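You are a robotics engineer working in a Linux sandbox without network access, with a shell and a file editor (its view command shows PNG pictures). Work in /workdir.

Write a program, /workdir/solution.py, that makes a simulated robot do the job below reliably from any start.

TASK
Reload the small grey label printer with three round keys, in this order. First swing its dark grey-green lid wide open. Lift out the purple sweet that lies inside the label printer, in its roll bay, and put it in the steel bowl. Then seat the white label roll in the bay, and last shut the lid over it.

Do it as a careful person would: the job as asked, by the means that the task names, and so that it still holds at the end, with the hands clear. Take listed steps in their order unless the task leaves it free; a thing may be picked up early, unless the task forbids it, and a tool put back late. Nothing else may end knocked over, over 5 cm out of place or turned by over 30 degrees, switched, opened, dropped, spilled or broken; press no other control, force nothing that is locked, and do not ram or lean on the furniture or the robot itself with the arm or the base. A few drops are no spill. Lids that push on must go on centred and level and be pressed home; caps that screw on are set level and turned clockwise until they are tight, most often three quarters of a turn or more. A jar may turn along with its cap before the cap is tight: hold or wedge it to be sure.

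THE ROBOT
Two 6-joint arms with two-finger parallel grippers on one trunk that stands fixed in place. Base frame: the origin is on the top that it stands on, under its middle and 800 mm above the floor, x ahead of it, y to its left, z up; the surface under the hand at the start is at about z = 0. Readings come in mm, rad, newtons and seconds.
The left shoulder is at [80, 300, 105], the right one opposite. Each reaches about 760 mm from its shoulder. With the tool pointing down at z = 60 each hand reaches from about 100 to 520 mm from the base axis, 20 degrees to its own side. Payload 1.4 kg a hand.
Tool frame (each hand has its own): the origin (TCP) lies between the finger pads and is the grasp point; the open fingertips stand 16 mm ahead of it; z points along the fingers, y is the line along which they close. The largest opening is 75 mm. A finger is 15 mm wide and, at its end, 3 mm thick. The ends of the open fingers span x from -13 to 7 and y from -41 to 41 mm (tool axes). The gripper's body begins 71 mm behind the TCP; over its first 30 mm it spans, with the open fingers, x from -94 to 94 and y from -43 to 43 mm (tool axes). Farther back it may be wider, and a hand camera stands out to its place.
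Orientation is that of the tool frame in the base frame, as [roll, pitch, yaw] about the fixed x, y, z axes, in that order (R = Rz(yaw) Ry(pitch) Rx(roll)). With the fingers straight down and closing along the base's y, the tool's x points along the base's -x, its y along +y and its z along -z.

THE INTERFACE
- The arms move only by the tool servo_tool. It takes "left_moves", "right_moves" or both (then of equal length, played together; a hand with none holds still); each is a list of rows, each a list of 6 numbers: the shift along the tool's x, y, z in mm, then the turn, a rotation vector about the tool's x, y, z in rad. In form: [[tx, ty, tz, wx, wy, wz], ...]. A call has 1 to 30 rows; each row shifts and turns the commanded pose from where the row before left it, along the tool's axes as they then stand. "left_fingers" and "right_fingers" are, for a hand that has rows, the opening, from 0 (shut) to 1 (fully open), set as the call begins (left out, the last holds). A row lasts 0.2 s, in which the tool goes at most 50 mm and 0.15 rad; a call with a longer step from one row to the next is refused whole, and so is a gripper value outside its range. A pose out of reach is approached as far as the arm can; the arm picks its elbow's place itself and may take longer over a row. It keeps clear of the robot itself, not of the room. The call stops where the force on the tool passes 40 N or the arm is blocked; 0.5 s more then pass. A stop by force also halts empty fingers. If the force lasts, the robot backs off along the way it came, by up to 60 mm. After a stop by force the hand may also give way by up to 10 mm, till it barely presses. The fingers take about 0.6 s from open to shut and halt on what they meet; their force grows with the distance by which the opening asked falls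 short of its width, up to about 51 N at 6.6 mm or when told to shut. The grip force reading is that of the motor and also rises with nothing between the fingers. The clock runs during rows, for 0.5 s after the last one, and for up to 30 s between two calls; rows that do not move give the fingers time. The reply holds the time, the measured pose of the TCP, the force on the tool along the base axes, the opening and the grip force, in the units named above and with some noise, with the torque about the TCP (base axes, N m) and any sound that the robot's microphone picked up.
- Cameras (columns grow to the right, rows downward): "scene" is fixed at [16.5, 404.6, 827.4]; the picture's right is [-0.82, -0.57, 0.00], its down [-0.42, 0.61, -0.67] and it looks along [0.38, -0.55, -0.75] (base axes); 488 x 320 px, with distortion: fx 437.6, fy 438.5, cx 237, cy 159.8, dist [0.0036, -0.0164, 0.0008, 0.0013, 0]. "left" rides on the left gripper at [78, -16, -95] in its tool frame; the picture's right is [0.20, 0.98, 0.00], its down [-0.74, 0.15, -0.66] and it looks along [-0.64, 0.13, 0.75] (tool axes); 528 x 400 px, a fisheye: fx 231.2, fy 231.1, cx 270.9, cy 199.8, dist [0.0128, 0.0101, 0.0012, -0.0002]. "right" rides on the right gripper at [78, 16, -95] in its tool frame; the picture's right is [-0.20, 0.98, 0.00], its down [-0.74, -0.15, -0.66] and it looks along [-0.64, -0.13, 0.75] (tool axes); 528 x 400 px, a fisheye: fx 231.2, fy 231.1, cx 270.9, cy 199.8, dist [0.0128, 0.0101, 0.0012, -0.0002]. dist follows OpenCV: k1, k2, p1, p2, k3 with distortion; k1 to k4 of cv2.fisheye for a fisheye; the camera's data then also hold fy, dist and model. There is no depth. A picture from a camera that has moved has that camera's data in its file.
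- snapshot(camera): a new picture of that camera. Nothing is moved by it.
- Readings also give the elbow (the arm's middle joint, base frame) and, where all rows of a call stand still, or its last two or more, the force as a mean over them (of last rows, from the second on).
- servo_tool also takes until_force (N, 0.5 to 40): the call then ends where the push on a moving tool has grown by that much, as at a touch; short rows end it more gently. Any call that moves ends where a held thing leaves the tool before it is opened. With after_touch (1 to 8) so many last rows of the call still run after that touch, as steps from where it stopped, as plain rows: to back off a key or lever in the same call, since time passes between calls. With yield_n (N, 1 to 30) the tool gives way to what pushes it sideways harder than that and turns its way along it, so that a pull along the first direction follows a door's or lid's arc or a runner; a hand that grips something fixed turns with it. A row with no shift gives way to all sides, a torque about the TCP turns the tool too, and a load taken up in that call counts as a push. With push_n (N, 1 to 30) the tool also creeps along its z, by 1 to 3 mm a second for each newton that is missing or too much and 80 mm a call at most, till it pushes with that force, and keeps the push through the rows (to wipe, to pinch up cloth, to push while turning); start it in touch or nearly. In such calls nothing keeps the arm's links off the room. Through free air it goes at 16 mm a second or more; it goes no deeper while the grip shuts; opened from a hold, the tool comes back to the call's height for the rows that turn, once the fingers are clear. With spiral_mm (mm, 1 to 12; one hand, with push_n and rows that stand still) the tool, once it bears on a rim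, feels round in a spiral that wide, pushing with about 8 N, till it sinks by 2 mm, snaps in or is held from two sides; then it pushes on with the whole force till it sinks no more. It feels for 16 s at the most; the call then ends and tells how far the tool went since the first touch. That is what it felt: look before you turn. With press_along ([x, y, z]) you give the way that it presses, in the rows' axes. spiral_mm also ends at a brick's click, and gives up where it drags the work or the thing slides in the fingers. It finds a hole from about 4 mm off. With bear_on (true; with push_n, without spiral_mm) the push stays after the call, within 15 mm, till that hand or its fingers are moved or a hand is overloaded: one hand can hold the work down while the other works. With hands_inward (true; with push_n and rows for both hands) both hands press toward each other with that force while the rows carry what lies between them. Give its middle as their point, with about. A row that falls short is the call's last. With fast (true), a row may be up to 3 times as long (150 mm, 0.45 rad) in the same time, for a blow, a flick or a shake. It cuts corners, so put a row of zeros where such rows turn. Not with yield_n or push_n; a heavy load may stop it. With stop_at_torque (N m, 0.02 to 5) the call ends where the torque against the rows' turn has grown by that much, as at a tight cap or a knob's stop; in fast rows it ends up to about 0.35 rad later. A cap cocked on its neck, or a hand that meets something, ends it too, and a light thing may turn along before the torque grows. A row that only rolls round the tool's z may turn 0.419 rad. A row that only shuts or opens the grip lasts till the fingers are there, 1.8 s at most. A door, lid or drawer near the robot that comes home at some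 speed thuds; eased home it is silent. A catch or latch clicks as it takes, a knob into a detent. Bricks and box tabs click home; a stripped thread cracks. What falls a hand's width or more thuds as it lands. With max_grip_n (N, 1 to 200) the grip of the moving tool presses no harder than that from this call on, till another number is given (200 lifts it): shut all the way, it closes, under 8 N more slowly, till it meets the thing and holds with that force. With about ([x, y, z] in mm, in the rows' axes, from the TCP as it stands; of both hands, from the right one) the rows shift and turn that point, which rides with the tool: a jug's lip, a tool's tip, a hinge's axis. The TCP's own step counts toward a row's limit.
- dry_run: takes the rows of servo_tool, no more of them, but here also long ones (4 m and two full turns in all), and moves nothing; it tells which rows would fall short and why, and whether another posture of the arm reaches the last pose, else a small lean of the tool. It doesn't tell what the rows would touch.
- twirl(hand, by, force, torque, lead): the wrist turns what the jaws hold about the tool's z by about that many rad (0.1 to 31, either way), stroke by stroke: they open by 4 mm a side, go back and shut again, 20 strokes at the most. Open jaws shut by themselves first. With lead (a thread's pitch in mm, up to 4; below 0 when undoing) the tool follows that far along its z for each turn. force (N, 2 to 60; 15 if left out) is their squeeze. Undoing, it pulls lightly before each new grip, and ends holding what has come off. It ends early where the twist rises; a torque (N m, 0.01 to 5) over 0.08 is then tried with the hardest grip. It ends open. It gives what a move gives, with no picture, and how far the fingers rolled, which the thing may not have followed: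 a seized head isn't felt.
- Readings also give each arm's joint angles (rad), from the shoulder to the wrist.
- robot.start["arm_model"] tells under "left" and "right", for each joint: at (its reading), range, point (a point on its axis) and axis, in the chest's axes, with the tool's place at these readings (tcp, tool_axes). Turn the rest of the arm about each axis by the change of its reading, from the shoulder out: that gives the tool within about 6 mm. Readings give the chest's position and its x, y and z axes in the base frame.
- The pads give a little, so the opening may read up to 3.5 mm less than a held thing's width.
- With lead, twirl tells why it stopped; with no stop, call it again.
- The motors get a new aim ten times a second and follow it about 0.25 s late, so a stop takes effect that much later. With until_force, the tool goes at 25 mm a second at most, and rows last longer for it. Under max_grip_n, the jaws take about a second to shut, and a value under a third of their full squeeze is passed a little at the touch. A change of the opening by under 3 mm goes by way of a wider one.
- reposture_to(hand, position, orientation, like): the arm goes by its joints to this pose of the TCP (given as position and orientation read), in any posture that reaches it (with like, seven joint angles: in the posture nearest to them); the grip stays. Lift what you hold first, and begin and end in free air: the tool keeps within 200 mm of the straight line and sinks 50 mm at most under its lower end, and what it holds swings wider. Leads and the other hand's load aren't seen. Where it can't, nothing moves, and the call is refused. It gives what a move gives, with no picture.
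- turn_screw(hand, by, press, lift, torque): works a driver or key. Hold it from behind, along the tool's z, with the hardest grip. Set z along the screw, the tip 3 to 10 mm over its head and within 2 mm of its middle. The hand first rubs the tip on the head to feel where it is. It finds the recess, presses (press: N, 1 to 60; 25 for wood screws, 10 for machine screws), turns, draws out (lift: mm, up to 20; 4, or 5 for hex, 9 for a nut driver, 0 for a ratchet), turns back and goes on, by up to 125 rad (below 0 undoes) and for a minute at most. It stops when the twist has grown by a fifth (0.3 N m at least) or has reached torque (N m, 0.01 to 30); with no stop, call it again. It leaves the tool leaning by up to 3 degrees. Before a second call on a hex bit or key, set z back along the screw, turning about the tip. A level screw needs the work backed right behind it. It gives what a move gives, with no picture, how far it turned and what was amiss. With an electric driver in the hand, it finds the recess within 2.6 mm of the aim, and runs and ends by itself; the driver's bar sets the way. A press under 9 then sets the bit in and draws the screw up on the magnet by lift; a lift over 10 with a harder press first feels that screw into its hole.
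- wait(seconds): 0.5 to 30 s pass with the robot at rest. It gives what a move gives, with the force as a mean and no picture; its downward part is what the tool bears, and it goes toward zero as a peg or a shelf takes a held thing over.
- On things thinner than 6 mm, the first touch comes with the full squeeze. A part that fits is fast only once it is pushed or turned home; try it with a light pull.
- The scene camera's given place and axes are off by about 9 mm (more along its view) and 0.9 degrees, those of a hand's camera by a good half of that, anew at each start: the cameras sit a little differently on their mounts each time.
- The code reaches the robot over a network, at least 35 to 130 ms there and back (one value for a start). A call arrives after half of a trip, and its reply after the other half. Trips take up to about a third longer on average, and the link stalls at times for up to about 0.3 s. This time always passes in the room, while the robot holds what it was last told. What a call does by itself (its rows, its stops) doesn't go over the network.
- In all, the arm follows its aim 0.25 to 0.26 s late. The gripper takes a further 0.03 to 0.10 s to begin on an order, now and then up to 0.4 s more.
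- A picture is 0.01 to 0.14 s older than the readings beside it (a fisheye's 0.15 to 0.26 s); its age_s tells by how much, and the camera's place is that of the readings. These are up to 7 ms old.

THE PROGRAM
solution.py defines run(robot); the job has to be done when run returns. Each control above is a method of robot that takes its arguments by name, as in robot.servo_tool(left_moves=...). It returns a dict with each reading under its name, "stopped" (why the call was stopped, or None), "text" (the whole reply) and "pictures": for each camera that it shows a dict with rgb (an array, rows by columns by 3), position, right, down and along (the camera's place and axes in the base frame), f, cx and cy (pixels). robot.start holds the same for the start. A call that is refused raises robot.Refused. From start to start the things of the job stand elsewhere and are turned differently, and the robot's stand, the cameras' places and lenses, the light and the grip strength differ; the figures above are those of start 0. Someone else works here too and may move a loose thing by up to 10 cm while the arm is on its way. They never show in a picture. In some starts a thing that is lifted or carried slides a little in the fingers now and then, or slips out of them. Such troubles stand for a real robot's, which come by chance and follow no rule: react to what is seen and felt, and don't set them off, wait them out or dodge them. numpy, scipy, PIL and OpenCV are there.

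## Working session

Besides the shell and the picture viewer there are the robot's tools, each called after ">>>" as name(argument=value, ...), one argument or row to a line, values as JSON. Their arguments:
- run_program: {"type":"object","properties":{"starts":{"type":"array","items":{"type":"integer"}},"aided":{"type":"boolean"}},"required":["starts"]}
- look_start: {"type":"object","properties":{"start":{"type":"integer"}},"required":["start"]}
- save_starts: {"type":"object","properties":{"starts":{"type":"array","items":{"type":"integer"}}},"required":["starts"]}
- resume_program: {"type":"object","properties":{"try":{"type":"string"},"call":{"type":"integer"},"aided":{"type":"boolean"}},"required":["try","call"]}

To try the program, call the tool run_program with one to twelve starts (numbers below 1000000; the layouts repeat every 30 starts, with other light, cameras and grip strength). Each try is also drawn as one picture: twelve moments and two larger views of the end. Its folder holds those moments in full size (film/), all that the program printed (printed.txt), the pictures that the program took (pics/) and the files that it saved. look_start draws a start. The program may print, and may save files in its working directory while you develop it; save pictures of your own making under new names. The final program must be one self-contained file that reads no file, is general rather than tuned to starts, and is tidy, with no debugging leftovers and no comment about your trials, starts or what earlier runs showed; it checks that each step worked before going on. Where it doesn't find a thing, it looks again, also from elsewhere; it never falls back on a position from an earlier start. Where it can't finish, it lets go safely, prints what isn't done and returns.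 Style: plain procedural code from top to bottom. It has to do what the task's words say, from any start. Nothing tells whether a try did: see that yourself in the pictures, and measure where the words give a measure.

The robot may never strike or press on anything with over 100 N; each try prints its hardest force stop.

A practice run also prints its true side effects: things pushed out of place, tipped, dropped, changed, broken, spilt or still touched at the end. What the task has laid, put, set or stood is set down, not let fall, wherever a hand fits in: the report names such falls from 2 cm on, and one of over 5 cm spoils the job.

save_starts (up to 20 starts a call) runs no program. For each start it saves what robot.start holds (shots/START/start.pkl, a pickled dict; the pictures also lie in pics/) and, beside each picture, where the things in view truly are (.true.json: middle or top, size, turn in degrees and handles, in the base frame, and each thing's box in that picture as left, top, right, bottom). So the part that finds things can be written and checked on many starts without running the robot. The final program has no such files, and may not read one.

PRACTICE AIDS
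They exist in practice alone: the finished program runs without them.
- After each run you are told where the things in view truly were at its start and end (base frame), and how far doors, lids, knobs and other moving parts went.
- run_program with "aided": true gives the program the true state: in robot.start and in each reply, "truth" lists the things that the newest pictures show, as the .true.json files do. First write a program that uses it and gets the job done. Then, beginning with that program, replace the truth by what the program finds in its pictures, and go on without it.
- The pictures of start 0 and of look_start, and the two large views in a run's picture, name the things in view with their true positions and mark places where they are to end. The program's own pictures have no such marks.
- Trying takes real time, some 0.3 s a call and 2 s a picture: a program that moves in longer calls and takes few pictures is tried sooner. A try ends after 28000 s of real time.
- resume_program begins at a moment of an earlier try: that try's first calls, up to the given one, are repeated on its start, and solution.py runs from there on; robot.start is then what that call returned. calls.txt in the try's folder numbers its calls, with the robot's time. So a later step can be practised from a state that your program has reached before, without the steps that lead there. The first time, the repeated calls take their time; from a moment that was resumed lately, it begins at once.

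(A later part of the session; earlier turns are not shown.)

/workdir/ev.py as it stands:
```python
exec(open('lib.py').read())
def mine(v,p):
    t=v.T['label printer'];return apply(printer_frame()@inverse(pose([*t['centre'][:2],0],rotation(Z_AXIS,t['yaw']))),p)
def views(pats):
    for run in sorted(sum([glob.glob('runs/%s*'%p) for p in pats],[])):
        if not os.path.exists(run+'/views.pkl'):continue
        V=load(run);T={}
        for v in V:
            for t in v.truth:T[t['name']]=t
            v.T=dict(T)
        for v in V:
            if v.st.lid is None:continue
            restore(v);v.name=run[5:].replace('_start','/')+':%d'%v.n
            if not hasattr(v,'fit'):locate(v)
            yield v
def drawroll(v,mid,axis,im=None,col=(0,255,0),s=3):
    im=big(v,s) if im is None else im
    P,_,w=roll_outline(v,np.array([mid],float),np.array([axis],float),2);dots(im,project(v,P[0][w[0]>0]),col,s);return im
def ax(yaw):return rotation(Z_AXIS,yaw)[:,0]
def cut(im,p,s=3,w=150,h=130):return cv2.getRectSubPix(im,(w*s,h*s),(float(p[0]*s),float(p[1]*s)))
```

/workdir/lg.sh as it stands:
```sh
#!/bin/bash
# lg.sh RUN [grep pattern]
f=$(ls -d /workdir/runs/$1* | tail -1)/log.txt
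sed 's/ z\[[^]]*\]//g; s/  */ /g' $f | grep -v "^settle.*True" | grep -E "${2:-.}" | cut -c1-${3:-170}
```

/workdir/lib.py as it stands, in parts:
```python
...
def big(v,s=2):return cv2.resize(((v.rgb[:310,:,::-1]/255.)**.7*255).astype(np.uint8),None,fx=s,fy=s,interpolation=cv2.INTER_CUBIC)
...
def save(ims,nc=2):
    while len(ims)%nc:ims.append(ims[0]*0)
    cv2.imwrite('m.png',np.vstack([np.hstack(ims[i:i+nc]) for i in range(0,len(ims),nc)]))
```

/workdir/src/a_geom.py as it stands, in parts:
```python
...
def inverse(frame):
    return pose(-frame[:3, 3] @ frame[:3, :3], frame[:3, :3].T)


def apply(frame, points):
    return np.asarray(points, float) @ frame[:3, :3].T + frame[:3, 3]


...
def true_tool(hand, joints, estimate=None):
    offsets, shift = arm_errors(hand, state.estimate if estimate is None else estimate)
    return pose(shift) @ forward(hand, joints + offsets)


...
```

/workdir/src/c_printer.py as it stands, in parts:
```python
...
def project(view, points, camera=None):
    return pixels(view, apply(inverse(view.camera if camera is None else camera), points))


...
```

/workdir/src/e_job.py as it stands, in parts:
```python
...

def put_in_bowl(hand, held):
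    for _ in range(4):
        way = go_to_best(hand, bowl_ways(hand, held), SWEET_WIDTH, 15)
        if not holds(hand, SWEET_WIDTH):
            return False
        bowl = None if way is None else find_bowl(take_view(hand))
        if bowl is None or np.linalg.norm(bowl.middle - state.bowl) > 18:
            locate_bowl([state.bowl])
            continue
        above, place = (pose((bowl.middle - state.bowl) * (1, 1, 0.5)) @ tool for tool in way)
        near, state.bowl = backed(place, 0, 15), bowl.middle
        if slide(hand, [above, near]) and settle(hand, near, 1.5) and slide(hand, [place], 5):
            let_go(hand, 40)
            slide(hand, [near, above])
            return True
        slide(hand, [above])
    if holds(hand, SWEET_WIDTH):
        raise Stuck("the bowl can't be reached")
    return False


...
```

>>> run_program(
  starts=[90,91,94,99,103,106,107,109],
  aided=true,
)

```text
start 90: the program ran to its end; ended at 233 s after 127 calls; force stops 0; side effects: stray purple was dropped, not set down; purple sweet was let fall 10 cm into its place; picture: runs/016_start90/film.png
truly, at the start (base frame, mm): lid of the label printer middle [306.0, -22.0, 92.0], turned to -0.0 degrees (shut 0.0, open 105.0); steel mixing bowl middle [540.0, 159.0, 40.0], turned 66.0 degrees; label roll middle [245.0, -178.0, 21.0], turned 84.0 degrees; purple tub lid middle [370.0, 430.0, 64.0], turned -90.0 degrees; label printer cord middle [363.0, -221.0, 9.0]; label printer plug middle [518.0, -248.0, 21.0], turned -129.0 degrees; tub with the purple lid middle [370.0, 430.0, 33.0], turned -90.0 degrees; green tub lid middle [230.0, 430.0, 64.0], turned -90.0 degrees; tub with the green lid middle [230.0, 430.0, 33.0], turned -90.0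 degrees; shop scale middle [370.0, -530.0, 210.0], turned -90.0 degrees; power key of the label printer middle [258.0, 68.0, 89.0], slid to -0.0 (shut 0.0, open 2.0); green sweets key of the label printer middle [234.0, 39.0, 89.0], slid to -0.0 (shut 0.0, open 2.0); sweet scoop middle [300.0, 565.0, 21.0], turned 2.0 degrees; label printer middle [267.0, 11.0, 44.0], turned -130.0 degrees; purple sweets key of the label printer middle [210.0, 9.0, 89.0], slid to -0.0 (shut 0.0, open 2.0); tongs middle [326.0, 690.0, 15.0], turned 0.0 degrees
truly, at the end (base frame, mm): lid of the label printer middle [307.0, -22.0, 92.0], turned to -0.0 degrees (shut 0.0, open 105.0); purple sweet middle [549.0, 168.0, 10.0], turned 119.0 degrees; steel mixing bowl middle [540.0, 159.0, 40.0], turned 65.0 degrees; roll bay of the label printer top [305.0, -20.0, 39.0], turned -130.0 degrees; label printer cord middle [362.0, -221.0, 9.0]; purple tub lid middle [370.0, 430.0, 64.0], turned -90.0 degrees; green tub lid middle [230.0, 430.0, 64.0], turned -90.0 degrees; tub with the purple lid middle [370.0, 430.0, 33.0], turned -90.0 degrees; tub with the green lid middle [230.0, 430.0, 33.0], turned -90.0 degrees; power key of the label printer middle [259.0, 68.0, 89.0], slid to -0.0 (shut 0.0, open 2.0); label printer plug middle [518.0, -248.0, 21.0], turned -129.0 degrees; shop scale middle [370.0, -530.0, 210.0], turned -90.0 degrees; green sweets key of the label printer middle [235.0, 39.0, 89.0], slid to -0.0 (shut 0.0, open 2.0); purple sweets key of the label printer middle [210.0, 10.0, 89.0], slid to -0.0 (shut 0.0, open 2.0); label printer middle [268.0, 11.0, 44.0], turned -130.0 degrees; sweet scoop middle [300.0, 565.0, 21.0], turned 2.0 degrees
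truly, parts that move: lid of the label printer turns from 0 (shut) to 105 (open) degrees: -0 at the start, -0 to 103.1 on the way, -0 at the end; power key of the label printer slides from 0 (shut) to 2 (open) mm: -0 at the start, -0 to -0 on the way, -0 at the end; green sweets key of the label printer slides from 0 (shut) to 2 (open) mm: -0 at the start, -0 to -0 on the way, -0 at the end; purple sweets key of the label printer slides from 0 (shut) to 2 (open) mm: -0 at the start, -0 to -0 on the way, -0 at the end; shop scale tare button slides from 0 (shut) to 2 (open) mm: -0 at the start, -0 to -0 on the way, -0 at the end
Done: the sweet is in the bowl, the roll is seated and the lid is shut.

start 91: the program ran to its end; ended at 237 s after 125 calls; force stops 0; side effects: none; picture: runs/016_start91/film.png
truly, at the start (base frame, mm): lid of the label printer middle [306.0, -72.0, 92.0], turned to -0.0 degrees (shut 0.0, open 105.0); steel mixing bowl middle [528.0, 188.0, 40.0], turned 72.0 degrees; label roll middle [294.0, -320.0, 21.0], turned -55.0 degrees; roll bay of the label printer top [305.0, -71.0, 39.0], turned -130.0 degrees; purple tub lid middle [370.0, 380.0, 64.0], turned -90.0 degrees; label printer cord middle [371.0, -275.0, 9.0]; tub with the purple lid middle [370.0, 380.0, 33.0], turned -90.0 degrees; label printer plug middle [518.0, -298.0, 21.0], turned -130.0 degrees; green tub lid middle [230.0, 380.0, 64.0], turned -90.0 degrees; tub with the green lid middle [230.0, 380.0, 33.0], turned -90.0 degrees; sweet scoop middle [300.0, 515.0, 21.0], turned 2.0 degrees; shop scale middle [370.0, -580.0, 210.0], turned -90.0 degrees; label printer middle [267.0, -39.0, 44.0], turned -130.0 degrees; power key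 of the label printer middle [258.0, 18.0, 89.0], slid to -0.0 (shut 0.0, open 2.0); purple sweets key of the label printer middle [210.0, -41.0, 89.0], slid to -0.0 (shut 0.0, open 2.0); green sweets key of the label printer middle [234.0, -11.0, 89.0], slid to -0.0 (shut 0.0, open 2.0)
truly, at the end (base frame, mm): lid of the label printer middle [307.0, -72.0, 92.0], turned to -0.0 degrees (shut 0.0, open 105.0); purple sweet middle [522.0, 196.0, 10.0], turned -105.0 degrees; steel mixing bowl middle [528.0, 188.0, 40.0], turned 72.0 degrees; roll bay of the label printer top [305.0, -70.0, 39.0], turned -130.0 degrees; purple tub lid middle [370.0, 380.0, 64.0], turned -90.0 degrees; green tub lid middle [230.0, 380.0, 64.0], turned -90.0 degrees; label printer cord middle [371.0, -275.0, 9.0]; tub with the purple lid middle [370.0, 380.0, 33.0], turned -90.0 degrees; tub with the green lid middle [230.0, 380.0, 33.0], turned -90.0 degrees; label printer plug middle [518.0, -298.0, 21.0], turned -130.0 degrees; purple sweets key of the label printer middle [210.0, -41.0, 89.0], slid to -0.0 (shut 0.0, open 2.0); label printer middle [268.0, -39.0, 44.0], turned -130.0 degrees; power key of the label printer middle [259.0, 18.0, 89.0], slid to -0.0 (shut 0.0, open 2.0); sweet scoop middle [300.0, 515.0, 21.0], turned 2.0 degrees; green sweets key of the label printer middle [234.0, -11.0, 89.0], slid to -0.0 (shut 0.0, open 2.0); shop scale middle [370.0, -580.0, 210.0], turned -90.0 degrees
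truly, parts that move: lid of the label printer turns from 0 (shut) to 105 (open) degrees: -0 at the start, -0 to 102.8 on the way, -0 at the end; power key of the label printer slides from 0 (shut) to 2 (open) mm: -0 at the start, -0 to -0 on the way, -0 at the end; purple sweets key of the label printer slides from 0 (shut) to 2 (open) mm: -0 at the start, -0 to -0 on the way, -0 at the end; green sweets key of the label printer slides from 0 (shut) to 2 (open) mm: -0 at the start, -0 to -0 on the way, -0 at the end; shop scale tare button slides from 0 (shut) to 2 (open) mm: -0 at the start, -0 to -0 on the way, -0 at the end
Done: the sweet is in the bowl, the roll is seated and the lid is shut.

start 94: the program ran to its end; ended at 290 s after 156 calls; force stops 0; side effects: none; picture: runs/016_start94/film.png
truly, at the start (base frame, mm): lid of the label printer middle [306.0, -22.0, 92.0], turned to -0.0 degrees (shut 0.0, open 105.0); steel mixing bowl middle [558.0, 122.0, 40.0], turned -58.0 degrees; label roll middle [82.0, -97.0, 21.0], turned 11.0 degrees; label printer cord middle [363.0, -221.0, 9.0]; purple tub lid middle [370.0, 430.0, 64.0], turned -90.0 degrees; label printer plug middle [518.0, -248.0, 21.0], turned -129.0 degrees; tub with the purple lid middle [370.0, 430.0, 33.0], turned -90.0 degrees; green tub lid middle [230.0, 430.0, 64.0], turned -90.0 degrees; shop scale middle [370.0, -530.0, 210.0], turned -90.0 degrees; tub with the green lid middle [230.0, 430.0, 33.0], turned -90.0 degrees; power key of the label printer middle [258.0, 68.0, 89.0], slid to -0.0 (shut 0.0, open 2.0); green sweets key of the label printer middle [234.0, 39.0, 89.0], slid to -0.0 (shut 0.0, open 2.0); sweet scoop middle [300.0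, 565.0, 21.0], turned 2.0 degrees; label printer middle [267.0, 11.0, 44.0], turned -130.0 degrees; purple sweets key of the label printer middle [210.0, 9.0, 89.0], slid to -0.0 (shut 0.0, open 2.0); tongs middle [326.0, 690.0, 15.0], turned 0.0 degrees
truly, at the end (base frame, mm): lid of the label printer middle [307.0, -21.0, 92.0], turned to -0.0 degrees (shut 0.0, open 105.0); purple sweet middle [552.0, 125.0, 10.0], turned -103.0 degrees; steel mixing bowl middle [558.0, 122.0, 40.0], turned -58.0 degrees; label roll middle [308.0, -19.0, 62.0], turned 50.0 degrees; roll bay of the label printer top [306.0, -20.0, 39.0], turned -130.0 degrees; label printer cord middle [363.0, -221.0, 9.0]; purple tub lid middle [370.0, 430.0, 64.0], turned -90.0 degrees; green tub lid middle [230.0, 430.0, 64.0], turned -90.0 degrees; tub with the purple lid middle [370.0, 430.0, 33.0], turned -90.0 degrees; tub with the green lid middle [230.0, 430.0, 33.0], turned -90.0 degrees; power key of the label printer middle [259.0, 68.0, 89.0], slid to -0.0 (shut 0.0, open 2.0); label printer plug middle [518.0, -248.0, 21.0], turned -129.0 degrees; shop scale middle [370.0, -530.0, 210.0], turned -90.0 degrees; green sweets key of the label printer middle [235.0, 39.0, 89.0], slid to -0.0 (shut 0.0, open 2.0); purple sweets key of the label printer middle [211.0, 10.0, 89.0], slid to -0.0 (shut 0.0, open 2.0); label printer middle [268.0, 11.0, 44.0], turned -130.0 degrees
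truly, parts that move: lid of the label printer turns from 0 (shut) to 105 (open) degrees: -0 at the start, -0 to 105 on the way, -0 at the end; power key of the label printer slides from 0 (shut) to 2 (open) mm: -0 at the start, -0 to -0 on the way, -0 at the end; green sweets key of the label printer slides from 0 (shut) to 2 (open) mm: -0 at the start, -0 to -0 on the way, -0 at the end; purple sweets key of the label printer slides from 0 (shut) to 2 (open) mm: -0 at the start, -0 to -0 on the way, -0 at the end; shop scale tare button slides from 0 (shut) to 2 (open) mm: -0 at the start, -0 to -0 on the way, -0 at the end
Done: the sweet is in the bowl, the roll is seated and the lid is shut.

start 99: the program ran to its end; ended at 228 s after 127 calls; force stops 0; side effects: none; picture: runs/016_start99/film.png
truly, at the start (base frame, mm): lid of the label printer middle [306.0, -22.0, 92.0], turned to -0.0 degrees (shut 0.0, open 105.0); steel mixing bowl middle [558.0, 229.0, 40.0], turned -85.0 degrees; label roll middle [256.0, -292.0, 21.0], turned -42.0 degrees; purple tub lid middle [370.0, 430.0, 64.0], turned -90.0 degrees; label printer cord middle [363.0, -221.0, 9.0]; label printer plug middle [518.0, -248.0, 21.0], turned -129.0 degrees; tub with the purple lid middle [370.0, 430.0, 33.0], turned -90.0 degrees; green tub lid middle [230.0, 430.0, 64.0], turned -90.0 degrees; tub with the green lid middle [230.0, 430.0, 33.0], turned -90.0 degrees; shop scale middle [370.0, -530.0, 210.0], turned -90.0 degrees; power key of the label printer middle [258.0, 68.0, 89.0], slid to -0.0 (shut 0.0, open 2.0); green sweets key of the label printer middle [234.0, 39.0, 89.0], slid to -0.0 (shut 0.0, open 2.0); sweet scoop middle [300.0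, 565.0, 21.0], turned 2.0 degrees; label printer middle [267.0, 11.0, 44.0], turned -130.0 degrees; shop scale tare button middle [226.0, -590.0, 64.0], slid to -0.0 (shut 0.0, open 2.0); purple sweets key of the label printer middle [210.0, 9.0, 89.0], slid to -0.0 (shut 0.0, open 2.0)
truly, at the end (base frame, mm): lid of the label printer middle [307.0, -22.0, 92.0], turned to -0.0 degrees (shut 0.0, open 105.0); purple sweet middle [557.0, 229.0, 10.0], turned -104.0 degrees; steel mixing bowl middle [558.0, 229.0, 40.0], turned -85.0 degrees; roll bay of the label printer top [305.0, -20.0, 39.0], turned -130.0 degrees; purple tub lid middle [370.0, 430.0, 64.0], turned -90.0 degrees; label printer cord middle [363.0, -221.0, 9.0]; green tub lid middle [230.0, 430.0, 64.0], turned -90.0 degrees; tub with the green lid middle [230.0, 430.0, 33.0], turned -90.0 degrees; power key of the label printer middle [259.0, 68.0, 89.0], slid to -0.0 (shut 0.0, open 2.0); label printer plug middle [518.0, -248.0, 21.0], turned -129.0 degrees; shop scale middle [370.0, -530.0, 210.0], turned -90.0 degrees; green sweets key of the label printer middle [235.0, 39.0, 89.0], slid to -0.0 (shut 0.0, open 2.0); purple sweets key of the label printer middle [210.0, 10.0, 89.0], slid to -0.0 (shut 0.0, open 2.0); label printer middle [268.0, 11.0, 44.0], turned -130.0 degrees; sweet scoop middle [300.0, 565.0, 21.0], turned 2.0 degrees; shop scale tare button middle [226.0, -590.0, 64.0], slid to -0.0 (shut 0.0, open 2.0)
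truly, parts that move: lid of the label printer turns from 0 (shut) to 105 (open) degrees: -0 at the start, -0 to 105 on the way, -0 at the end; power key of the label printer slides from 0 (shut) to 2 (open) mm: -0 at the start, -0 to -0 on the way, -0 at the end; green sweets key of the label printer slides from 0 (shut) to 2 (open) mm: -0 at the start, -0 to -0 on the way, -0 at the end; shop scale tare button slides from 0 (shut) to 2 (open) mm: -0 at the start, -0 to -0 on the way, -0 at the end; purple sweets key of the label printer slides from 0 (shut) to 2 (open) mm: -0 at the start, -0 to -0 on the way, -0 at the end
Done: the sweet is in the bowl, the roll is seated and the lid is shut.

start 103: the program ran to its end; ended at 235 s after 129 calls; force stops 0; side effects: none; picture: runs/016_start103/film.png
truly, at the start (base frame, mm): lid of the label printer middle [306.0, -22.0, 92.0], turned to -0.0 degrees (shut 0.0, open 105.0); steel mixing bowl middle [567.0, 232.0, 40.0], turned -18.0 degrees; label roll middle [137.0, -159.0, 21.0], turned -39.0 degrees; label printer cord middle [363.0, -221.0, 9.0]; purple tub lid middle [370.0, 430.0, 64.0], turned -90.0 degrees; label printer plug middle [518.0, -248.0, 21.0], turned -129.0 degrees; tub with the purple lid middle [370.0, 430.0, 33.0], turned -90.0 degrees; green tub lid middle [230.0, 430.0, 64.0], turned -90.0 degrees; shop scale middle [370.0, -530.0, 210.0], turned -90.0 degrees; tub with the green lid middle [230.0, 430.0, 33.0], turned -90.0 degrees; power key of the label printer middle [258.0, 68.0, 89.0], slid to -0.0 (shut 0.0, open 2.0); green sweets key of the label printer middle [234.0, 39.0, 89.0], slid to -0.0 (shut 0.0, open 2.0); sweet scoop middle [300.0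, 565.0, 21.0], turned 2.0 degrees; label printer middle [267.0, 11.0, 44.0], turned -130.0 degrees; purple sweets key of the label printer middle [210.0, 9.0, 89.0], slid to -0.0 (shut 0.0, open 2.0); tongs middle [326.0, 690.0, 15.0], turned 0.0 degrees
truly, at the end (base frame, mm): lid of the label printer middle [306.0, -22.0, 92.0], turned to -0.0 degrees (shut 0.0, open 105.0); purple sweet middle [575.0, 231.0, 10.0], turned -107.0 degrees; steel mixing bowl middle [567.0, 232.0, 40.0], turned -18.0 degrees; roll bay of the label printer top [305.0, -21.0, 39.0], turned -130.0 degrees; label printer cord middle [363.0, -221.0, 9.0]; purple tub lid middle [370.0, 430.0, 64.0], turned -90.0 degrees; green tub lid middle [230.0, 430.0, 64.0], turned -90.0 degrees; tub with the purple lid middle [370.0, 430.0, 33.0], turned -90.0 degrees; tub with the green lid middle [230.0, 430.0, 33.0], turned -90.0 degrees; label printer plug middle [518.0, -248.0, 21.0], turned -129.0 degrees; shop scale middle [370.0, -530.0, 210.0], turned -90.0 degrees; label printer middle [268.0, 10.0, 44.0], turned -130.0 degrees; sweet scoop middle [300.0, 565.0, 21.0], turned 2.0 degrees
truly, parts that move: lid of the label printer turns from 0 (shut) to 105 (open) degrees: -0 at the start, -0 to 103.4 on the way, -0 at the end; power key of the label printer slides from 0 (shut) to 2 (open) mm: -0 at the start, -0 to -0 on the way, -0 at the end; green sweets key of the label printer slides from 0 (shut) to 2 (open) mm: -0 at the start, -0 to -0 on the way, -0 at the end; purple sweets key of the label printer slides from 0 (shut) to 2 (open) mm: -0 at the start, -0 to -0 on the way, -0 at the end; shop scale tare button slides from 0 (shut) to 2 (open) mm: -0 at the start, -0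 to -0 on the way, -0 at the end
Done: the sweet is in the bowl, the roll is seated and the lid is shut.

start 106: the program ran to its end; ended at 241 s after 164 calls; force stops 0; side effects: none; picture: runs/016_start106/film.png
truly, at the start (base frame, mm): lid of the label printer middle [306.0, -122.0, 92.0], turned to -0.0 degrees (shut 0.0, open 105.0); steel mixing bowl middle [529.0, 100.0, 40.0], turned -98.0 degrees; label roll middle [215.0, -354.0, 21.0], turned 28.0 degrees; roll bay of the label printer top [305.0, -121.0, 39.0], turned -130.0 degrees; purple tub lid middle [370.0, 330.0, 64.0], turned -90.0 degrees; label printer cord middle [363.0, -321.0, 9.0]; label printer plug middle [518.0, -348.0, 21.0], turned -129.0 degrees; green tub lid middle [230.0, 330.0, 64.0], turned -90.0 degrees; sweet scoop middle [300.0, 465.0, 21.0], turned 2.0 degrees; label printer middle [267.0, -89.0, 44.0], turned -130.0 degrees; purple sweets key of the label printer middle [210.0, -91.0, 89.0], slid to -0.0 (shut 0.0, open 2.0); green sweets key of the label printer middle [234.0, -61.0, 89.0], slid to -0.0 (shut 0.0, open 2.0); power key of the label printer middle [258.0, -32.0, 89.0], slid to -0.0 (shut 0.0, open 2.0); tongs middle [326.0, 590.0, 15.0], turned 0.0 degrees; shop scale middle [370.0, -630.0, 210.0], turned -90.0 degrees; ink pad middle [606.0, 375.0, 438.0], turned -90.0 degrees
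truly, at the end (base frame, mm): lid of the label printer middle [307.0, -122.0, 92.0], turned to -0.0 degrees (shut 0.0, open 105.0); purple sweet middle [520.0, 98.0, 10.0], turned -114.0 degrees; steel mixing bowl middle [529.0, 100.0, 40.0], turned -98.0 degrees; roll bay of the label printer top [305.0, -120.0, 39.0], turned -130.0 degrees; purple tub lid middle [370.0, 330.0, 64.0], turned -90.0 degrees; green tub lid middle [230.0, 330.0, 64.0], turned -90.0 degrees; label printer cord middle [362.0, -321.0, 9.0]; purple sweets key of the label printer middle [210.0, -90.0, 89.0], slid to -0.0 (shut 0.0, open 2.0); label printer middle [268.0, -89.0, 44.0], turned -130.0 degrees; green sweets key of the label printer middle [235.0, -61.0, 89.0], slid to -0.0 (shut 0.0, open 2.0); label printer plug middle [518.0, -348.0, 21.0], turned -129.0 degrees; power key of the label printer middle [259.0, -32.0, 89.0], slid to -0.0 (shut 0.0, open 2.0); ink pad middle [606.0, 375.0, 438.0], turned -90.0 degrees; shop scale middle [370.0, -630.0, 210.0], turned -90.0 degrees; tub with the white lid middle [606.0, 220.0, 463.0], turned -90.0 degrees; white tub lid middle [606.0, 220.0, 494.0], turned -90.0 degrees
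truly, parts that move: lid of the label printer turns from 0 (shut) to 105 (open) degrees: -0 at the start, -0 to 103.1 on the way, -0 at the end; purple sweets key of the label printer slides from 0 (shut) to 2 (open) mm: -0 at the start, -0 to -0 on the way, -0 at the end; green sweets key of the label printer slides from 0 (shut) to 2 (open) mm: -0 at the start, -0 to -0 on the way, -0 at the end; power key of the label printer slides from 0 (shut) to 2 (open) mm: -0 at the start, -0 to -0 on the way, -0 at the end; shop scale tare button slides from 0 (shut) to 2 (open) mm: -0 at the start, -0 to -0 on the way, -0 at the end
Done: the sweet is in the bowl, the roll is seated and the lid is shut.

start 107: the program ran to its end; ended at 226 s after 123 calls; force stops 0; side effects: none; picture: runs/016_start107/film.png
truly, at the start (base frame, mm): lid of the label printer middle [306.0, 28.0, 92.0], turned to -0.0 degrees (shut 0.0, open 105.0); steel mixing bowl middle [531.0, 270.0, 40.0], turned 154.0 degrees; label roll middle [285.0, -224.0, 21.0], turned 4.0 degrees; label printer cord middle [372.0, -176.0, 10.0]; label printer plug middle [518.0, -198.0, 21.0], turned -129.0 degrees; shop scale middle [370.0, -480.0, 210.0], turned -90.0 degrees; purple tub lid middle [370.0, 480.0, 64.0], turned -90.0 degrees; tub with the purple lid middle [370.0, 480.0, 33.0], turned -90.0 degrees; power key of the label printer middle [258.0, 118.0, 89.0], slid to -0.0 (shut 0.0, open 2.0); green tub lid middle [230.0, 480.0, 64.0], turned -90.0 degrees; tub with the green lid middle [230.0, 480.0, 33.0], turned -90.0 degrees; green sweets key of the label printer middle [234.0, 89.0, 89.0], slid to -0.0 (shut 0.0, open 2.0); label printer middle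 [267.0, 61.0, 44.0], turned -130.0 degrees; purple sweets key of the label printer middle [210.0, 59.0, 89.0], slid to -0.0 (shut 0.0, open 2.0); sweet scoop middle [300.0, 615.0, 21.0], turned 2.0 degrees; glass storage jar middle [606.0, 190.0, 512.0], turned -90.0 degrees
truly, at the end (base frame, mm): lid of the label printer middle [307.0, 29.0, 92.0], turned to -0.0 degrees (shut 0.0, open 105.0); purple sweet middle [530.0, 270.0, 10.0], turned -94.0 degrees; steel mixing bowl middle [531.0, 270.0, 40.0], turned 154.0 degrees; roll bay of the label printer top [305.0, 30.0, 39.0], turned -130.0 degrees; power key of the label printer middle [259.0, 118.0, 89.0], slid to -0.0 (shut 0.0, open 2.0); label printer cord middle [372.0, -176.0, 10.0]; green sweets key of the label printer middle [235.0, 89.0, 89.0], slid to -0.0 (shut 0.0, open 2.0); purple tub lid middle [370.0, 480.0, 64.0], turned -90.0 degrees; shop scale middle [370.0, -480.0, 210.0], turned -90.0 degrees; green tub lid middle [230.0, 480.0, 64.0], turned -90.0 degrees; tub with the purple lid middle [370.0, 480.0, 33.0], turned -90.0 degrees; label printer plug middle [518.0, -198.0, 21.0], turned -129.0 degrees; purple sweets key of the label printer middle [210.0, 60.0, 89.0], slid to -0.0 (shut 0.0, open 2.0); label printer middle [268.0, 61.0, 44.0], turned -130.0 degrees; shop scale tare button middle [226.0, -540.0, 64.0], slid to -0.0 (shut 0.0, open 2.0); glass storage jar middle [606.0, 190.0, 512.0], turned -90.0 degrees
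truly, parts that move: lid of the label printer turns from 0 (shut) to 105 (open) degrees: -0 at the start, -0 to 103.6 on the way, -0 at the end; power key of the label printer slides from 0 (shut) to 2 (open) mm: -0 at the start, -0 to -0 on the way, -0 at the end; green sweets key of the label printer slides from 0 (shut) to 2 (open) mm: -0 at the start, -0 to -0 on the way, -0 at the end; purple sweets key of the label printer slides from 0 (shut) to 2 (open) mm: -0 at the start, -0 to -0 on the way, -0 at the end; shop scale tare button slides from 0 (shut) to 2 (open) mm: -0 at the start, -0 to -0 on the way, -0 at the end
Done: the sweet is in the bowl, the roll is seated and the lid is shut.

start 109: the program ran to its end; ended at 230 s after 128 calls; force stops 0; side effects: none; picture: runs/016_start109/film.png
truly, at the start (base frame, mm): lid of the label printer middle [306.0, -122.0, 92.0], turned to -0.0 degrees (shut 0.0, open 105.0); steel mixing bowl middle [561.0, 90.0, 40.0], turned 170.0 degrees; label roll middle [218.0, -353.0, 21.0], turned 46.0 degrees; roll bay of the label printer top [305.0, -121.0, 39.0], turned -130.0 degrees; purple tub lid middle [370.0, 330.0, 64.0], turned -90.0 degrees; tub with the purple lid middle [370.0, 330.0, 33.0], turned -90.0 degrees; label printer cord middle [363.0, -321.0, 9.0]; label printer plug middle [518.0, -348.0, 21.0], turned -129.0 degrees; green tub lid middle [230.0, 330.0, 64.0], turned -90.0 degrees; tub with the green lid middle [230.0, 330.0, 33.0], turned -90.0 degrees; sweet scoop middle [300.0, 465.0, 21.0], turned 2.0 degrees; label printer middle [267.0, -89.0, 44.0], turned -130.0 degrees; purple sweets key of the label printer middle [210.0, -91.0, 89.0], slid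 to -0.0 (shut 0.0, open 2.0); green sweets key of the label printer middle [234.0, -61.0, 89.0], slid to -0.0 (shut 0.0, open 2.0); power key of the label printer middle [258.0, -32.0, 89.0], slid to -0.0 (shut 0.0, open 2.0); tongs middle [326.0, 590.0, 15.0], turned 0.0 degrees
truly, at the end (base frame, mm): lid of the label printer middle [306.0, -122.0, 92.0], turned to -0.0 degrees (shut 0.0, open 105.0); purple sweet middle [556.0, 91.0, 10.0], turned -108.0 degrees; steel mixing bowl middle [561.0, 90.0, 40.0], turned 170.0 degrees; roll bay of the label printer top [305.0, -121.0, 39.0], turned -130.0 degrees; purple tub lid middle [370.0, 330.0, 64.0], turned -90.0 degrees; green tub lid middle [230.0, 330.0, 64.0], turned -90.0 degrees; tub with the purple lid middle [370.0, 330.0, 33.0], turned -90.0 degrees; label printer cord middle [363.0, -321.0, 9.0]; tub with the green lid middle [230.0, 330.0, 33.0], turned -90.0 degrees; purple sweets key of the label printer middle [210.0, -91.0, 89.0], slid to -0.0 (shut 0.0, open 2.0); label printer middle [268.0, -90.0, 44.0], turned -130.0 degrees; sweet scoop middle [300.0, 465.0, 21.0], turned 2.0 degrees; label printer plug middle [518.0, -348.0, 21.0], turned -129.0 degrees; green sweets key of the label printer middle [234.0, -62.0, 89.0], slid to -0.0 (shut 0.0, open 2.0); power key of the label printer middle [259.0, -33.0, 89.0], slid to -0.0 (shut 0.0, open 2.0); tongs middle [326.0, 590.0, 15.0], turned 0.0 degrees
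truly, parts that move: lid of the label printer turns from 0 (shut) to 105 (open) degrees: -0 at the start, -0 to 103.6 on the way, -0 at the end; purple sweets key of the label printer slides from 0 (shut) to 2 (open) mm: -0 at the start, -0 to -0 on the way, -0 at the end; green sweets key of the label printer slides from 0 (shut) to 2 (open) mm: -0 at the start, -0 to -0 on the way, -0 at the end; power key of the label printer slides from 0 (shut) to 2 (open) mm: -0 at the start, -0 to -0 on the way, -0 at the end; shop scale tare button slides from 0 (shut) to 2 (open) mm: -0 at the start, -0 to -0 on the way, -0 at the end
Done: the sweet is in the bowl, the roll is seated and the lid is shut.
```

```bash
cd /workdir; ./lg.sh 016_start90 . 200 | sed -n '/plan_swing/,$p' | sed -n '18,75p'
```

```text
 view 11 left ['move_sweet', 'locate_sweet', 'sightings'] t 90.8 lid true 102.6
find_sweet -> middle=[305.2 -23.1 49. ] yaw=0.1 TRUE [304.1 -20.9 49. ] -90.0 
set_fingers left 34 -> True t92.3 e[-2.2 -1.2 -0.3 -0. 0.2 -0.3] F[ 2. -2. 2.] w34.2/0 
travel left P[275.2 -6.8 122.6] [2 P[298.6 -15. 56.8]] 40 -> True t97.5 e[-1.3 0.5 -0.9 0.5 0.2 -0.3] F[ 2. -2. 1.] w34.2/0 
go_to_best -> [2 P[302.8 -20.6 59.8]] (2.6s)
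 view 12 left ['run', 'move_sweet', 'approach'] t 97.5 lid true 102.6
see_printer -> True 0.91 n130 lid 101.7 (0.90 n70) [266.4 8.5 229.9] 
find_sweet -> middle=[304.9 -23.7 49. ] yaw=0.3 TRUE [303.4 -22.6 49. ] -90.0 
slide left [2 P[291.5 -15.8 84.9]] -> True t99.3 e[-0.7 0.8 0.9 0.1 0. 0.2] F[ 1. -1. 2.] w34.2/0 
slide left [1 P[291.5 -15.8 84.9]] -> True t100.2 e[-0.8 1.1 -0.3 0.2 0. 0.2] F[-1. 0. 1.] w34.2/0 
slide left [1 P[291.5 -15.8 84.9]] -> True t101.0 e[ 0.2 -1. -1. 0. 0. -0.1] F[ 0. -2. -0.] w34.2/0 
slide left [1 P[291.5 -15.8 84.9]] -> True t101.8 e[ 0.2 -0.1 -1.2 0.1 0.1 -0. ] F[ 0. -1. -1.] w34.2/0 
slide left [1 P[302.6 -21.2 59.8]] 8 -> True t103.2 e[-0.4 -0.3 1.7 0. 0.1 -0.1] F[-0. -1. 6.] w34.2/0 
slide left [1 P[302.6 -21.2 59.8]] -> True t104.0 e[-0.4 -0.2 1.5 0. 0.1 -0.1] F[ 0. -1. 8.] w34.2/0 
set_fingers left 0 18 -> True t106.6 e[ 0.3 3.5 0.3 0.7 -0.2 -0. ] F[-3. 1. 7.] w23.2/14 
slide left [2 P[278.8 -9.5 128.7]] 10 -> True t108.8 e[ 0.6 -2.1 -2.4 -0.2 0.3 -0.5] F[-1. 0. -2.] w23.2/14 
pick_up -> P[ 2.3 0. 12. ] 
travel left P[522.1 176.3 120.4] [2 P[532.8 167.4 23.1]] 25 -> False t113.6 e[0. 0. 0. 0. 0. 0.] F[-2. 1. -2.] w12.8/0 ['stopped in row 19 (left hand): the held thing left the tool; the commanded pose
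travel left P[518.4 177.3 119.9] [2 P[531.9 167.7 24.3]] 25 -> True t115.3 e[-0.8 0.8 0.7 0.5 0.3 0.5] F[ 5. -2. 2.] w0.1/40 
go_to_best -> [2 P[538.6 165.8 27.3]] 
set_fingers left 75 -> True t116.9 e[-0.3 0.3 0.8 0.4 0.1 0. ] F[-0. 0. -0.] w74.8/0 
travel left P[274.6 1.6 158.1] -> True t120.3 e[-2.2 1. 0.4 -0.2 -0.3 -0.1] F[-0. -0. 1.] w74.8/0 
 view 13 left ['move_sweet', 'locate_sweet', 'sightings'] t 120.3 lid true 102.8
find_sweet -> None TRUE [548.7 166. 10. ] 119.0 
travel left P[435.4 200.1 147.2] -> True t123.2 e[-2.7 2.6 -0.1 0.5 0.1 0.3] F[ 4. -1. 1.] w74.8/0 
 view 14 left ['move_sweet', 'locate_sweet', 'sightings'] t 123.2 lid true 102.8
find_sweet -> middle=[548.4 169.5 10. ] yaw=32.8 TRUE [548.7 166. 10. ] 119.0 
travel left P[330. 285.1 200. ] -> True t125.3 e[-2.6 -0.2 3.3 0.4 -0.1 -0.3] F[ 2. -1. 0.] w74.8/0 
travel right P[ 202.2 -200.3 155. ] -> True t127.7 e[ 0.9 0.7 -1. 0.4 -0.1 -0.4] F[-0. -1. -0.] w30.1/0 
 view 15 right ['locate_roll', 'confirmed', 'sightings'] t 127.7 lid true 102.8
find_roll -> middle=[ 245.6 -179.9 21.3] yaw=85.2 s0.62 TRUE [ 244.1 -179.5 21. ] 84.0 (3.8s)
travel right P[ 254.1 -181.7 120.9] -> True t134.4 e[ 1.2 -0.3 -0.5 0.2 -0.4 0.1] F[-3. -2. -1.] w30.1/0 
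 view 16 right ['seat_roll', 'locate_roll', 'confirmed'] t 134.4 lid true 102.8
find_roll -> middle=[ 242.7 -180.9 21.3] yaw=81.6 s0.61 TRUE [ 244.1 -179.5 21. ] 84.0 (5.0s)
under_cord -> False 
set_fingers right 62 -> True t140.8 e[ 1. -0.5 -0.7 0.1 -0.2 0. ] F[-2. -1. -1.] w61.7/0 
travel right P[ 228.6 -185.6 96.4] [2 P[ 235.6 -185.1 24.7]] 40 -> True t147.1 e[ 0.8 2.1 -0.6 0.3 0.2 -0.2] F[2. 0. 1.] w61.7/0 
go_to_best -> [2 P[ 241.5 -181.3 27.7]] 
 view 17 right ['run', 'seat_roll', 'approach'] t 147.1 lid true 102.8
find_roll -> middle=[ 246. -179.8 21.3] yaw=82.4 s0.54 TRUE [ 244.1 -179.5 21. ] 84.0 (4.8s)
under_cord -> False 
slide right [2 P[ 239.6 -182. 55.1]] -> True t153.5 e[ 0.4 -0.9 1.7 0.3 -0.4 -0.3] F[-1. -0. 2.] w61.7/0 
slide right [1 P[ 239.6 -182. 55.1]] -> True t154.3 e[ 0.6 0.5 -1.5 -0.1 0.2 -0.1] F[-2. -1. -0.] w61.7/0 
slide right [1 P[ 239.6 -182. 55.1]] -> True t155.1 e[ 0.6 0.6 -1.1 -0.1 0. -0.1] F[ 0. -1. -0.] w61.7/0 
slide right [1 P[ 239.6 -182. 55.1]] -> True t155.9 e[-0. 1.1 -0.7 0.1 0.1 -0. ] F[ 1. -1. -1.] w61.7/0 
slide right [1 P[ 244.8 -180.2 27.7]] 8 -> True t157.3 e[-0.9 -0.3 0.7 -0.1 -0. -0.1] F[ 0. -0. 3.] w61.7/0 
set_fingers right 0 25 -> True t159.9 e[-1.6 0.6 -0.4 -0. 0.1 0.4] F[2. 2. 0.] w42.3/22 
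slide right [2 P[ 233.8 -184. 101.5]] 10 -> True t162.1 e[ 1.4 1.5 -1.6 0.2 0.1 0.3] F[ 0. -0. -2.] w42.3/22 
pick_up -> P[0.3 0. 6.4] 
travel right P[304.5 -23.9 136.7] [3 P[299.9 -29.1 64.2]] 25 -> True t167.2 e[ 1.9 1.3 1.3 0.5 -0.2 0.1] F[ 0. -1. 0.] w42.2/21 
go_to_best -> [3 P[304.5 -23.9 67.2]] (1.0s)
 view 18 right ['run', 'seat_roll', 'put_in_bay'] t 167.2 lid true 102.8
see_printer -> True 0.90 n178 lid 102.6 (0.91 n24) [266.6 9.3 230.1] 
roll_in_hand -> P[ 0.8 -0. 6.7] (4.0s)
travel right P[305.2 -22.4 137. ] [3 P[300.6 -27.6 64.5]] 25 -> True t173.4 e[ 2.2 1.5 0.9 0.5 -0.4 -0. ] F[-4. -5. -2.] w42.2/21 
go_to_best -> [3 P[305.2 -22.4 67.5]] 
 view 19 right ['run', 'seat_roll', 'put_in_bay'] t 173.4 lid true 102.8
see_printer -> True 0.84 n169 lid 102.5 (1.00 n30) [266.2 10. 230.4] 
```

```bash
cd /workdir; cat runs/016_start90/calls.txt | sed -n '45,80p' | cut -c1-220
```

```text
45 77.1 s servo_tool
46 78.9 s servo_tool
47 79.0 s snapshot
48 79.8 s dry_run
49 86.5 s servo_tool
50 87.7 s servo_tool
51 87.8 s dry_run
52 90.8 s servo_tool
53 90.9 s snapshot
54 92.3 s servo_tool
55 95.3 s dry_run
56 97.5 s servo_tool
57 97.6 s snapshot
58 99.3 s servo_tool
59 100.2 s servo_tool
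60 101.0 s servo_tool
61 101.8 s servo_tool
62 103.2 s servo_tool
63 104.0 s servo_tool
64 106.6 s servo_tool
65 108.8 s servo_tool
66 109.2 s dry_run
67 113.6 s servo_tool
68 113.7 s dry_run
69 115.3 s servo_tool
70 116.9 s servo_tool
71 117.2 s dry_run
72 120.3 s servo_tool
73 120.4 s snapshot
74 120.7 s dry_run
75 123.2 s servo_tool
76 123.3 s snapshot
77 123.5 s dry_run
78 125.3 s servo_tool
79 125.5 s dry_run
80 127.7 s servo_tool
```

```bash
cd /workdir; cat > t1.py <<'E'
exec(open('ev.py').read())
ims=[]
for v in views(['016','015']):
    if 'put_in_bowl' in v.by and v.load:
        t=[x for x in v.truth if x['name']=='purple sweet']
        tool=true_tool(v.hand,v.joints)
        print(v.name,v.opening,[ (apply(inverse(tool),mine(v,x['centre'])),x.get('size')) for x in t], v.held.mean(0))
        p=project(v,apply(tool,(0,0,10)))
        im=cut(big(v,4) if p[1]<250 else cv2.resize(((v.rgb[:,:,::-1]/255.)**.7*255).astype(np.uint8),None,fx=4,fy=4,interpolation=cv2.INTER_CUBIC),p,4,110,90)
        cv2.putText(im,v.name,(5,20),0,0.6,(0,0,255),2);ims.append(im)
save(ims,4)
E
OMP_NUM_THREADS=1 python3 t1.py; for r in runs/016*; do grep -h "pick_up\|set_fingers .* 0 18\|left the tool" $r/log.txt | cut -c1-130 | head -3; done
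```

```text
015/74:13 23.1 [(array([-0.4, -0.4,  9. ]), [24.0, 46.0, 12.0])] [ 1.6  0.  12.2]
015/75:13 23.6 [(array([-0.3,  0.2,  8.8]), [24.0, 46.0, 12.0])] [ 0.1  0.  13. ]
015/78:13 23.1 [(array([-0.5, -1.6, 11.6]), [24.0, 46.0, 12.0])] [ 0.9  0.  12.7]
015/89:13 23.4 [(array([ 0.5, -2.1, 10.6]), [24.0, 46.0, 12.0])] [-1.7  0.  13.5]
016/103:14 23.3 [(array([-0.4, -1. ,  8.1]), [24.0, 46.0, 12.0])] [ 1.4  0.  12.3]
016/106:13 23.2 [(array([ 0.1, -2.7,  7.2]), [24.0, 46.0, 12.0])] [-0.3 -0.  11.4]
016/107:13 23.3 [(array([ 1.2, -4. ,  7.4]), [24.0, 46.0, 12.0])] [-1.   0.  11.9]
016/109:13 23.5 [(array([-3.4, -1.5, 11. ]), [24.0, 46.0, 12.0])] [-1.9  0.  12. ]
016/91:13 23.2 [(array([ 1.8, -3.8,  8.8]), [24.0, 46.0, 12.0])] [ 1.8 -0.  12.3]
016/94:15 23.1 [(array([ 0.4, -3.6, 11.4]), [24.0, 46.0, 12.0])] [-1.   0.  13.5]
016/99:13 23.5 [(array([-1.8, -1.6,  8.8]), [24.0, 46.0, 12.0])] [-1.8  0.  12.3]
set_fingers left 0 18 -> True t109.0 e[-0.2  4.9  0.2  1.2  0.3 -0.2] F[-3.  4. 11.] w23.4/15  
pick_up -> P[ 1.4  0.  12.3] z[-41. -12. -90.]  
pick_up -> P[0.5 0.  4.9] z[-26.   0. -97.]  
set_fingers left 0 18 -> True t100.8 e[-0.5 -0.4 -0.8 -0.1  0.  -0.1] F[-0. -1.  3.] w23.2/16  
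pick_up -> P[-0.3  0.  11.4] z[-42.  -0. -91.]  
pick_up -> P[0.8 0.  6.5] z[ -9. -17. -98.]  
set_fingers left 0 18 -> True t100.5 e[ 0.6 -0.8 -0.6 -0.1  0.  -0.2] F[-1. -1.  4.] w23.3/17  
pick_up -> P[-1.   0.  11.9] z[-42.  -0. -91.]  
pick_up -> P[0.2 0.  6.3] z[-26. -18. -95.]  
set_fingers left 0 18 -> True t103.3 e[-0.1 -0.1 -0.9 -0.1  0.  -0.2] F[-0. -2.  4.] w23.5/16  
pick_up -> P[-1.9  0.  12. ] z[-42.  -0. -91.]  
pick_up -> P[0.4 0.  5.9] z[ -8. -17. -98.]  
set_fingers left 0 18 -> True t106.6 e[ 0.3  3.5  0.3  0.7 -0.2 -0. ] F[-3.  1.  7.] w23.2/14  
pick_up -> P[ 2.3  0.  12. ] z[-42. -13. -90.]  
travel left P[522.1 176.3 120.4] z[ 44. -27. -86.] [2 P[532.8 167.4  23.1] z[ 44. -27. -86.]] 25 -> False t113.6 e[0. 0. 0. 0. 0. 
set_fingers left 0 18 -> True t109.0 e[-0.3  3.3  0.4  0.6 -0.1 -0.2] F[-0. -1.  8.] w23.2/14  
pick_up -> P[ 1.8  0.  12.3] z[-42. -13. -90.]  
pick_up -> P[-0.5  0.   6.1] z[-57.  -0. -82.]  
set_fingers left 0 18 -> True t108.0 e[-0.2  4.2  0.5  0.9  0.  -0.3] F[-3.  5.  7.] w23.1/17  
pick_up -> P[ 1.7  0.  12.4] z[-42. -12. -90.]  
travel left P[536.3 142.  120.6] z[ 49. -31. -82.] [2 P[549.1 131.7  24.9] z[ 49. -31. -82.]] 25 -> False t112.9 e[0. 0. 0. 0. 0. 
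set_fingers left 0 18 -> True t103.3 e[-0.   0.1 -0.6 -0.2  0.1 -0.3] F[ 1. -2.  2.] w23.5/14  
pick_up -> P[-1.8  0.  12.3] z[-42.  -0. -91.]  
pick_up -> P[-0.7  0.   6.1] z[-57. -18. -81.]  
```

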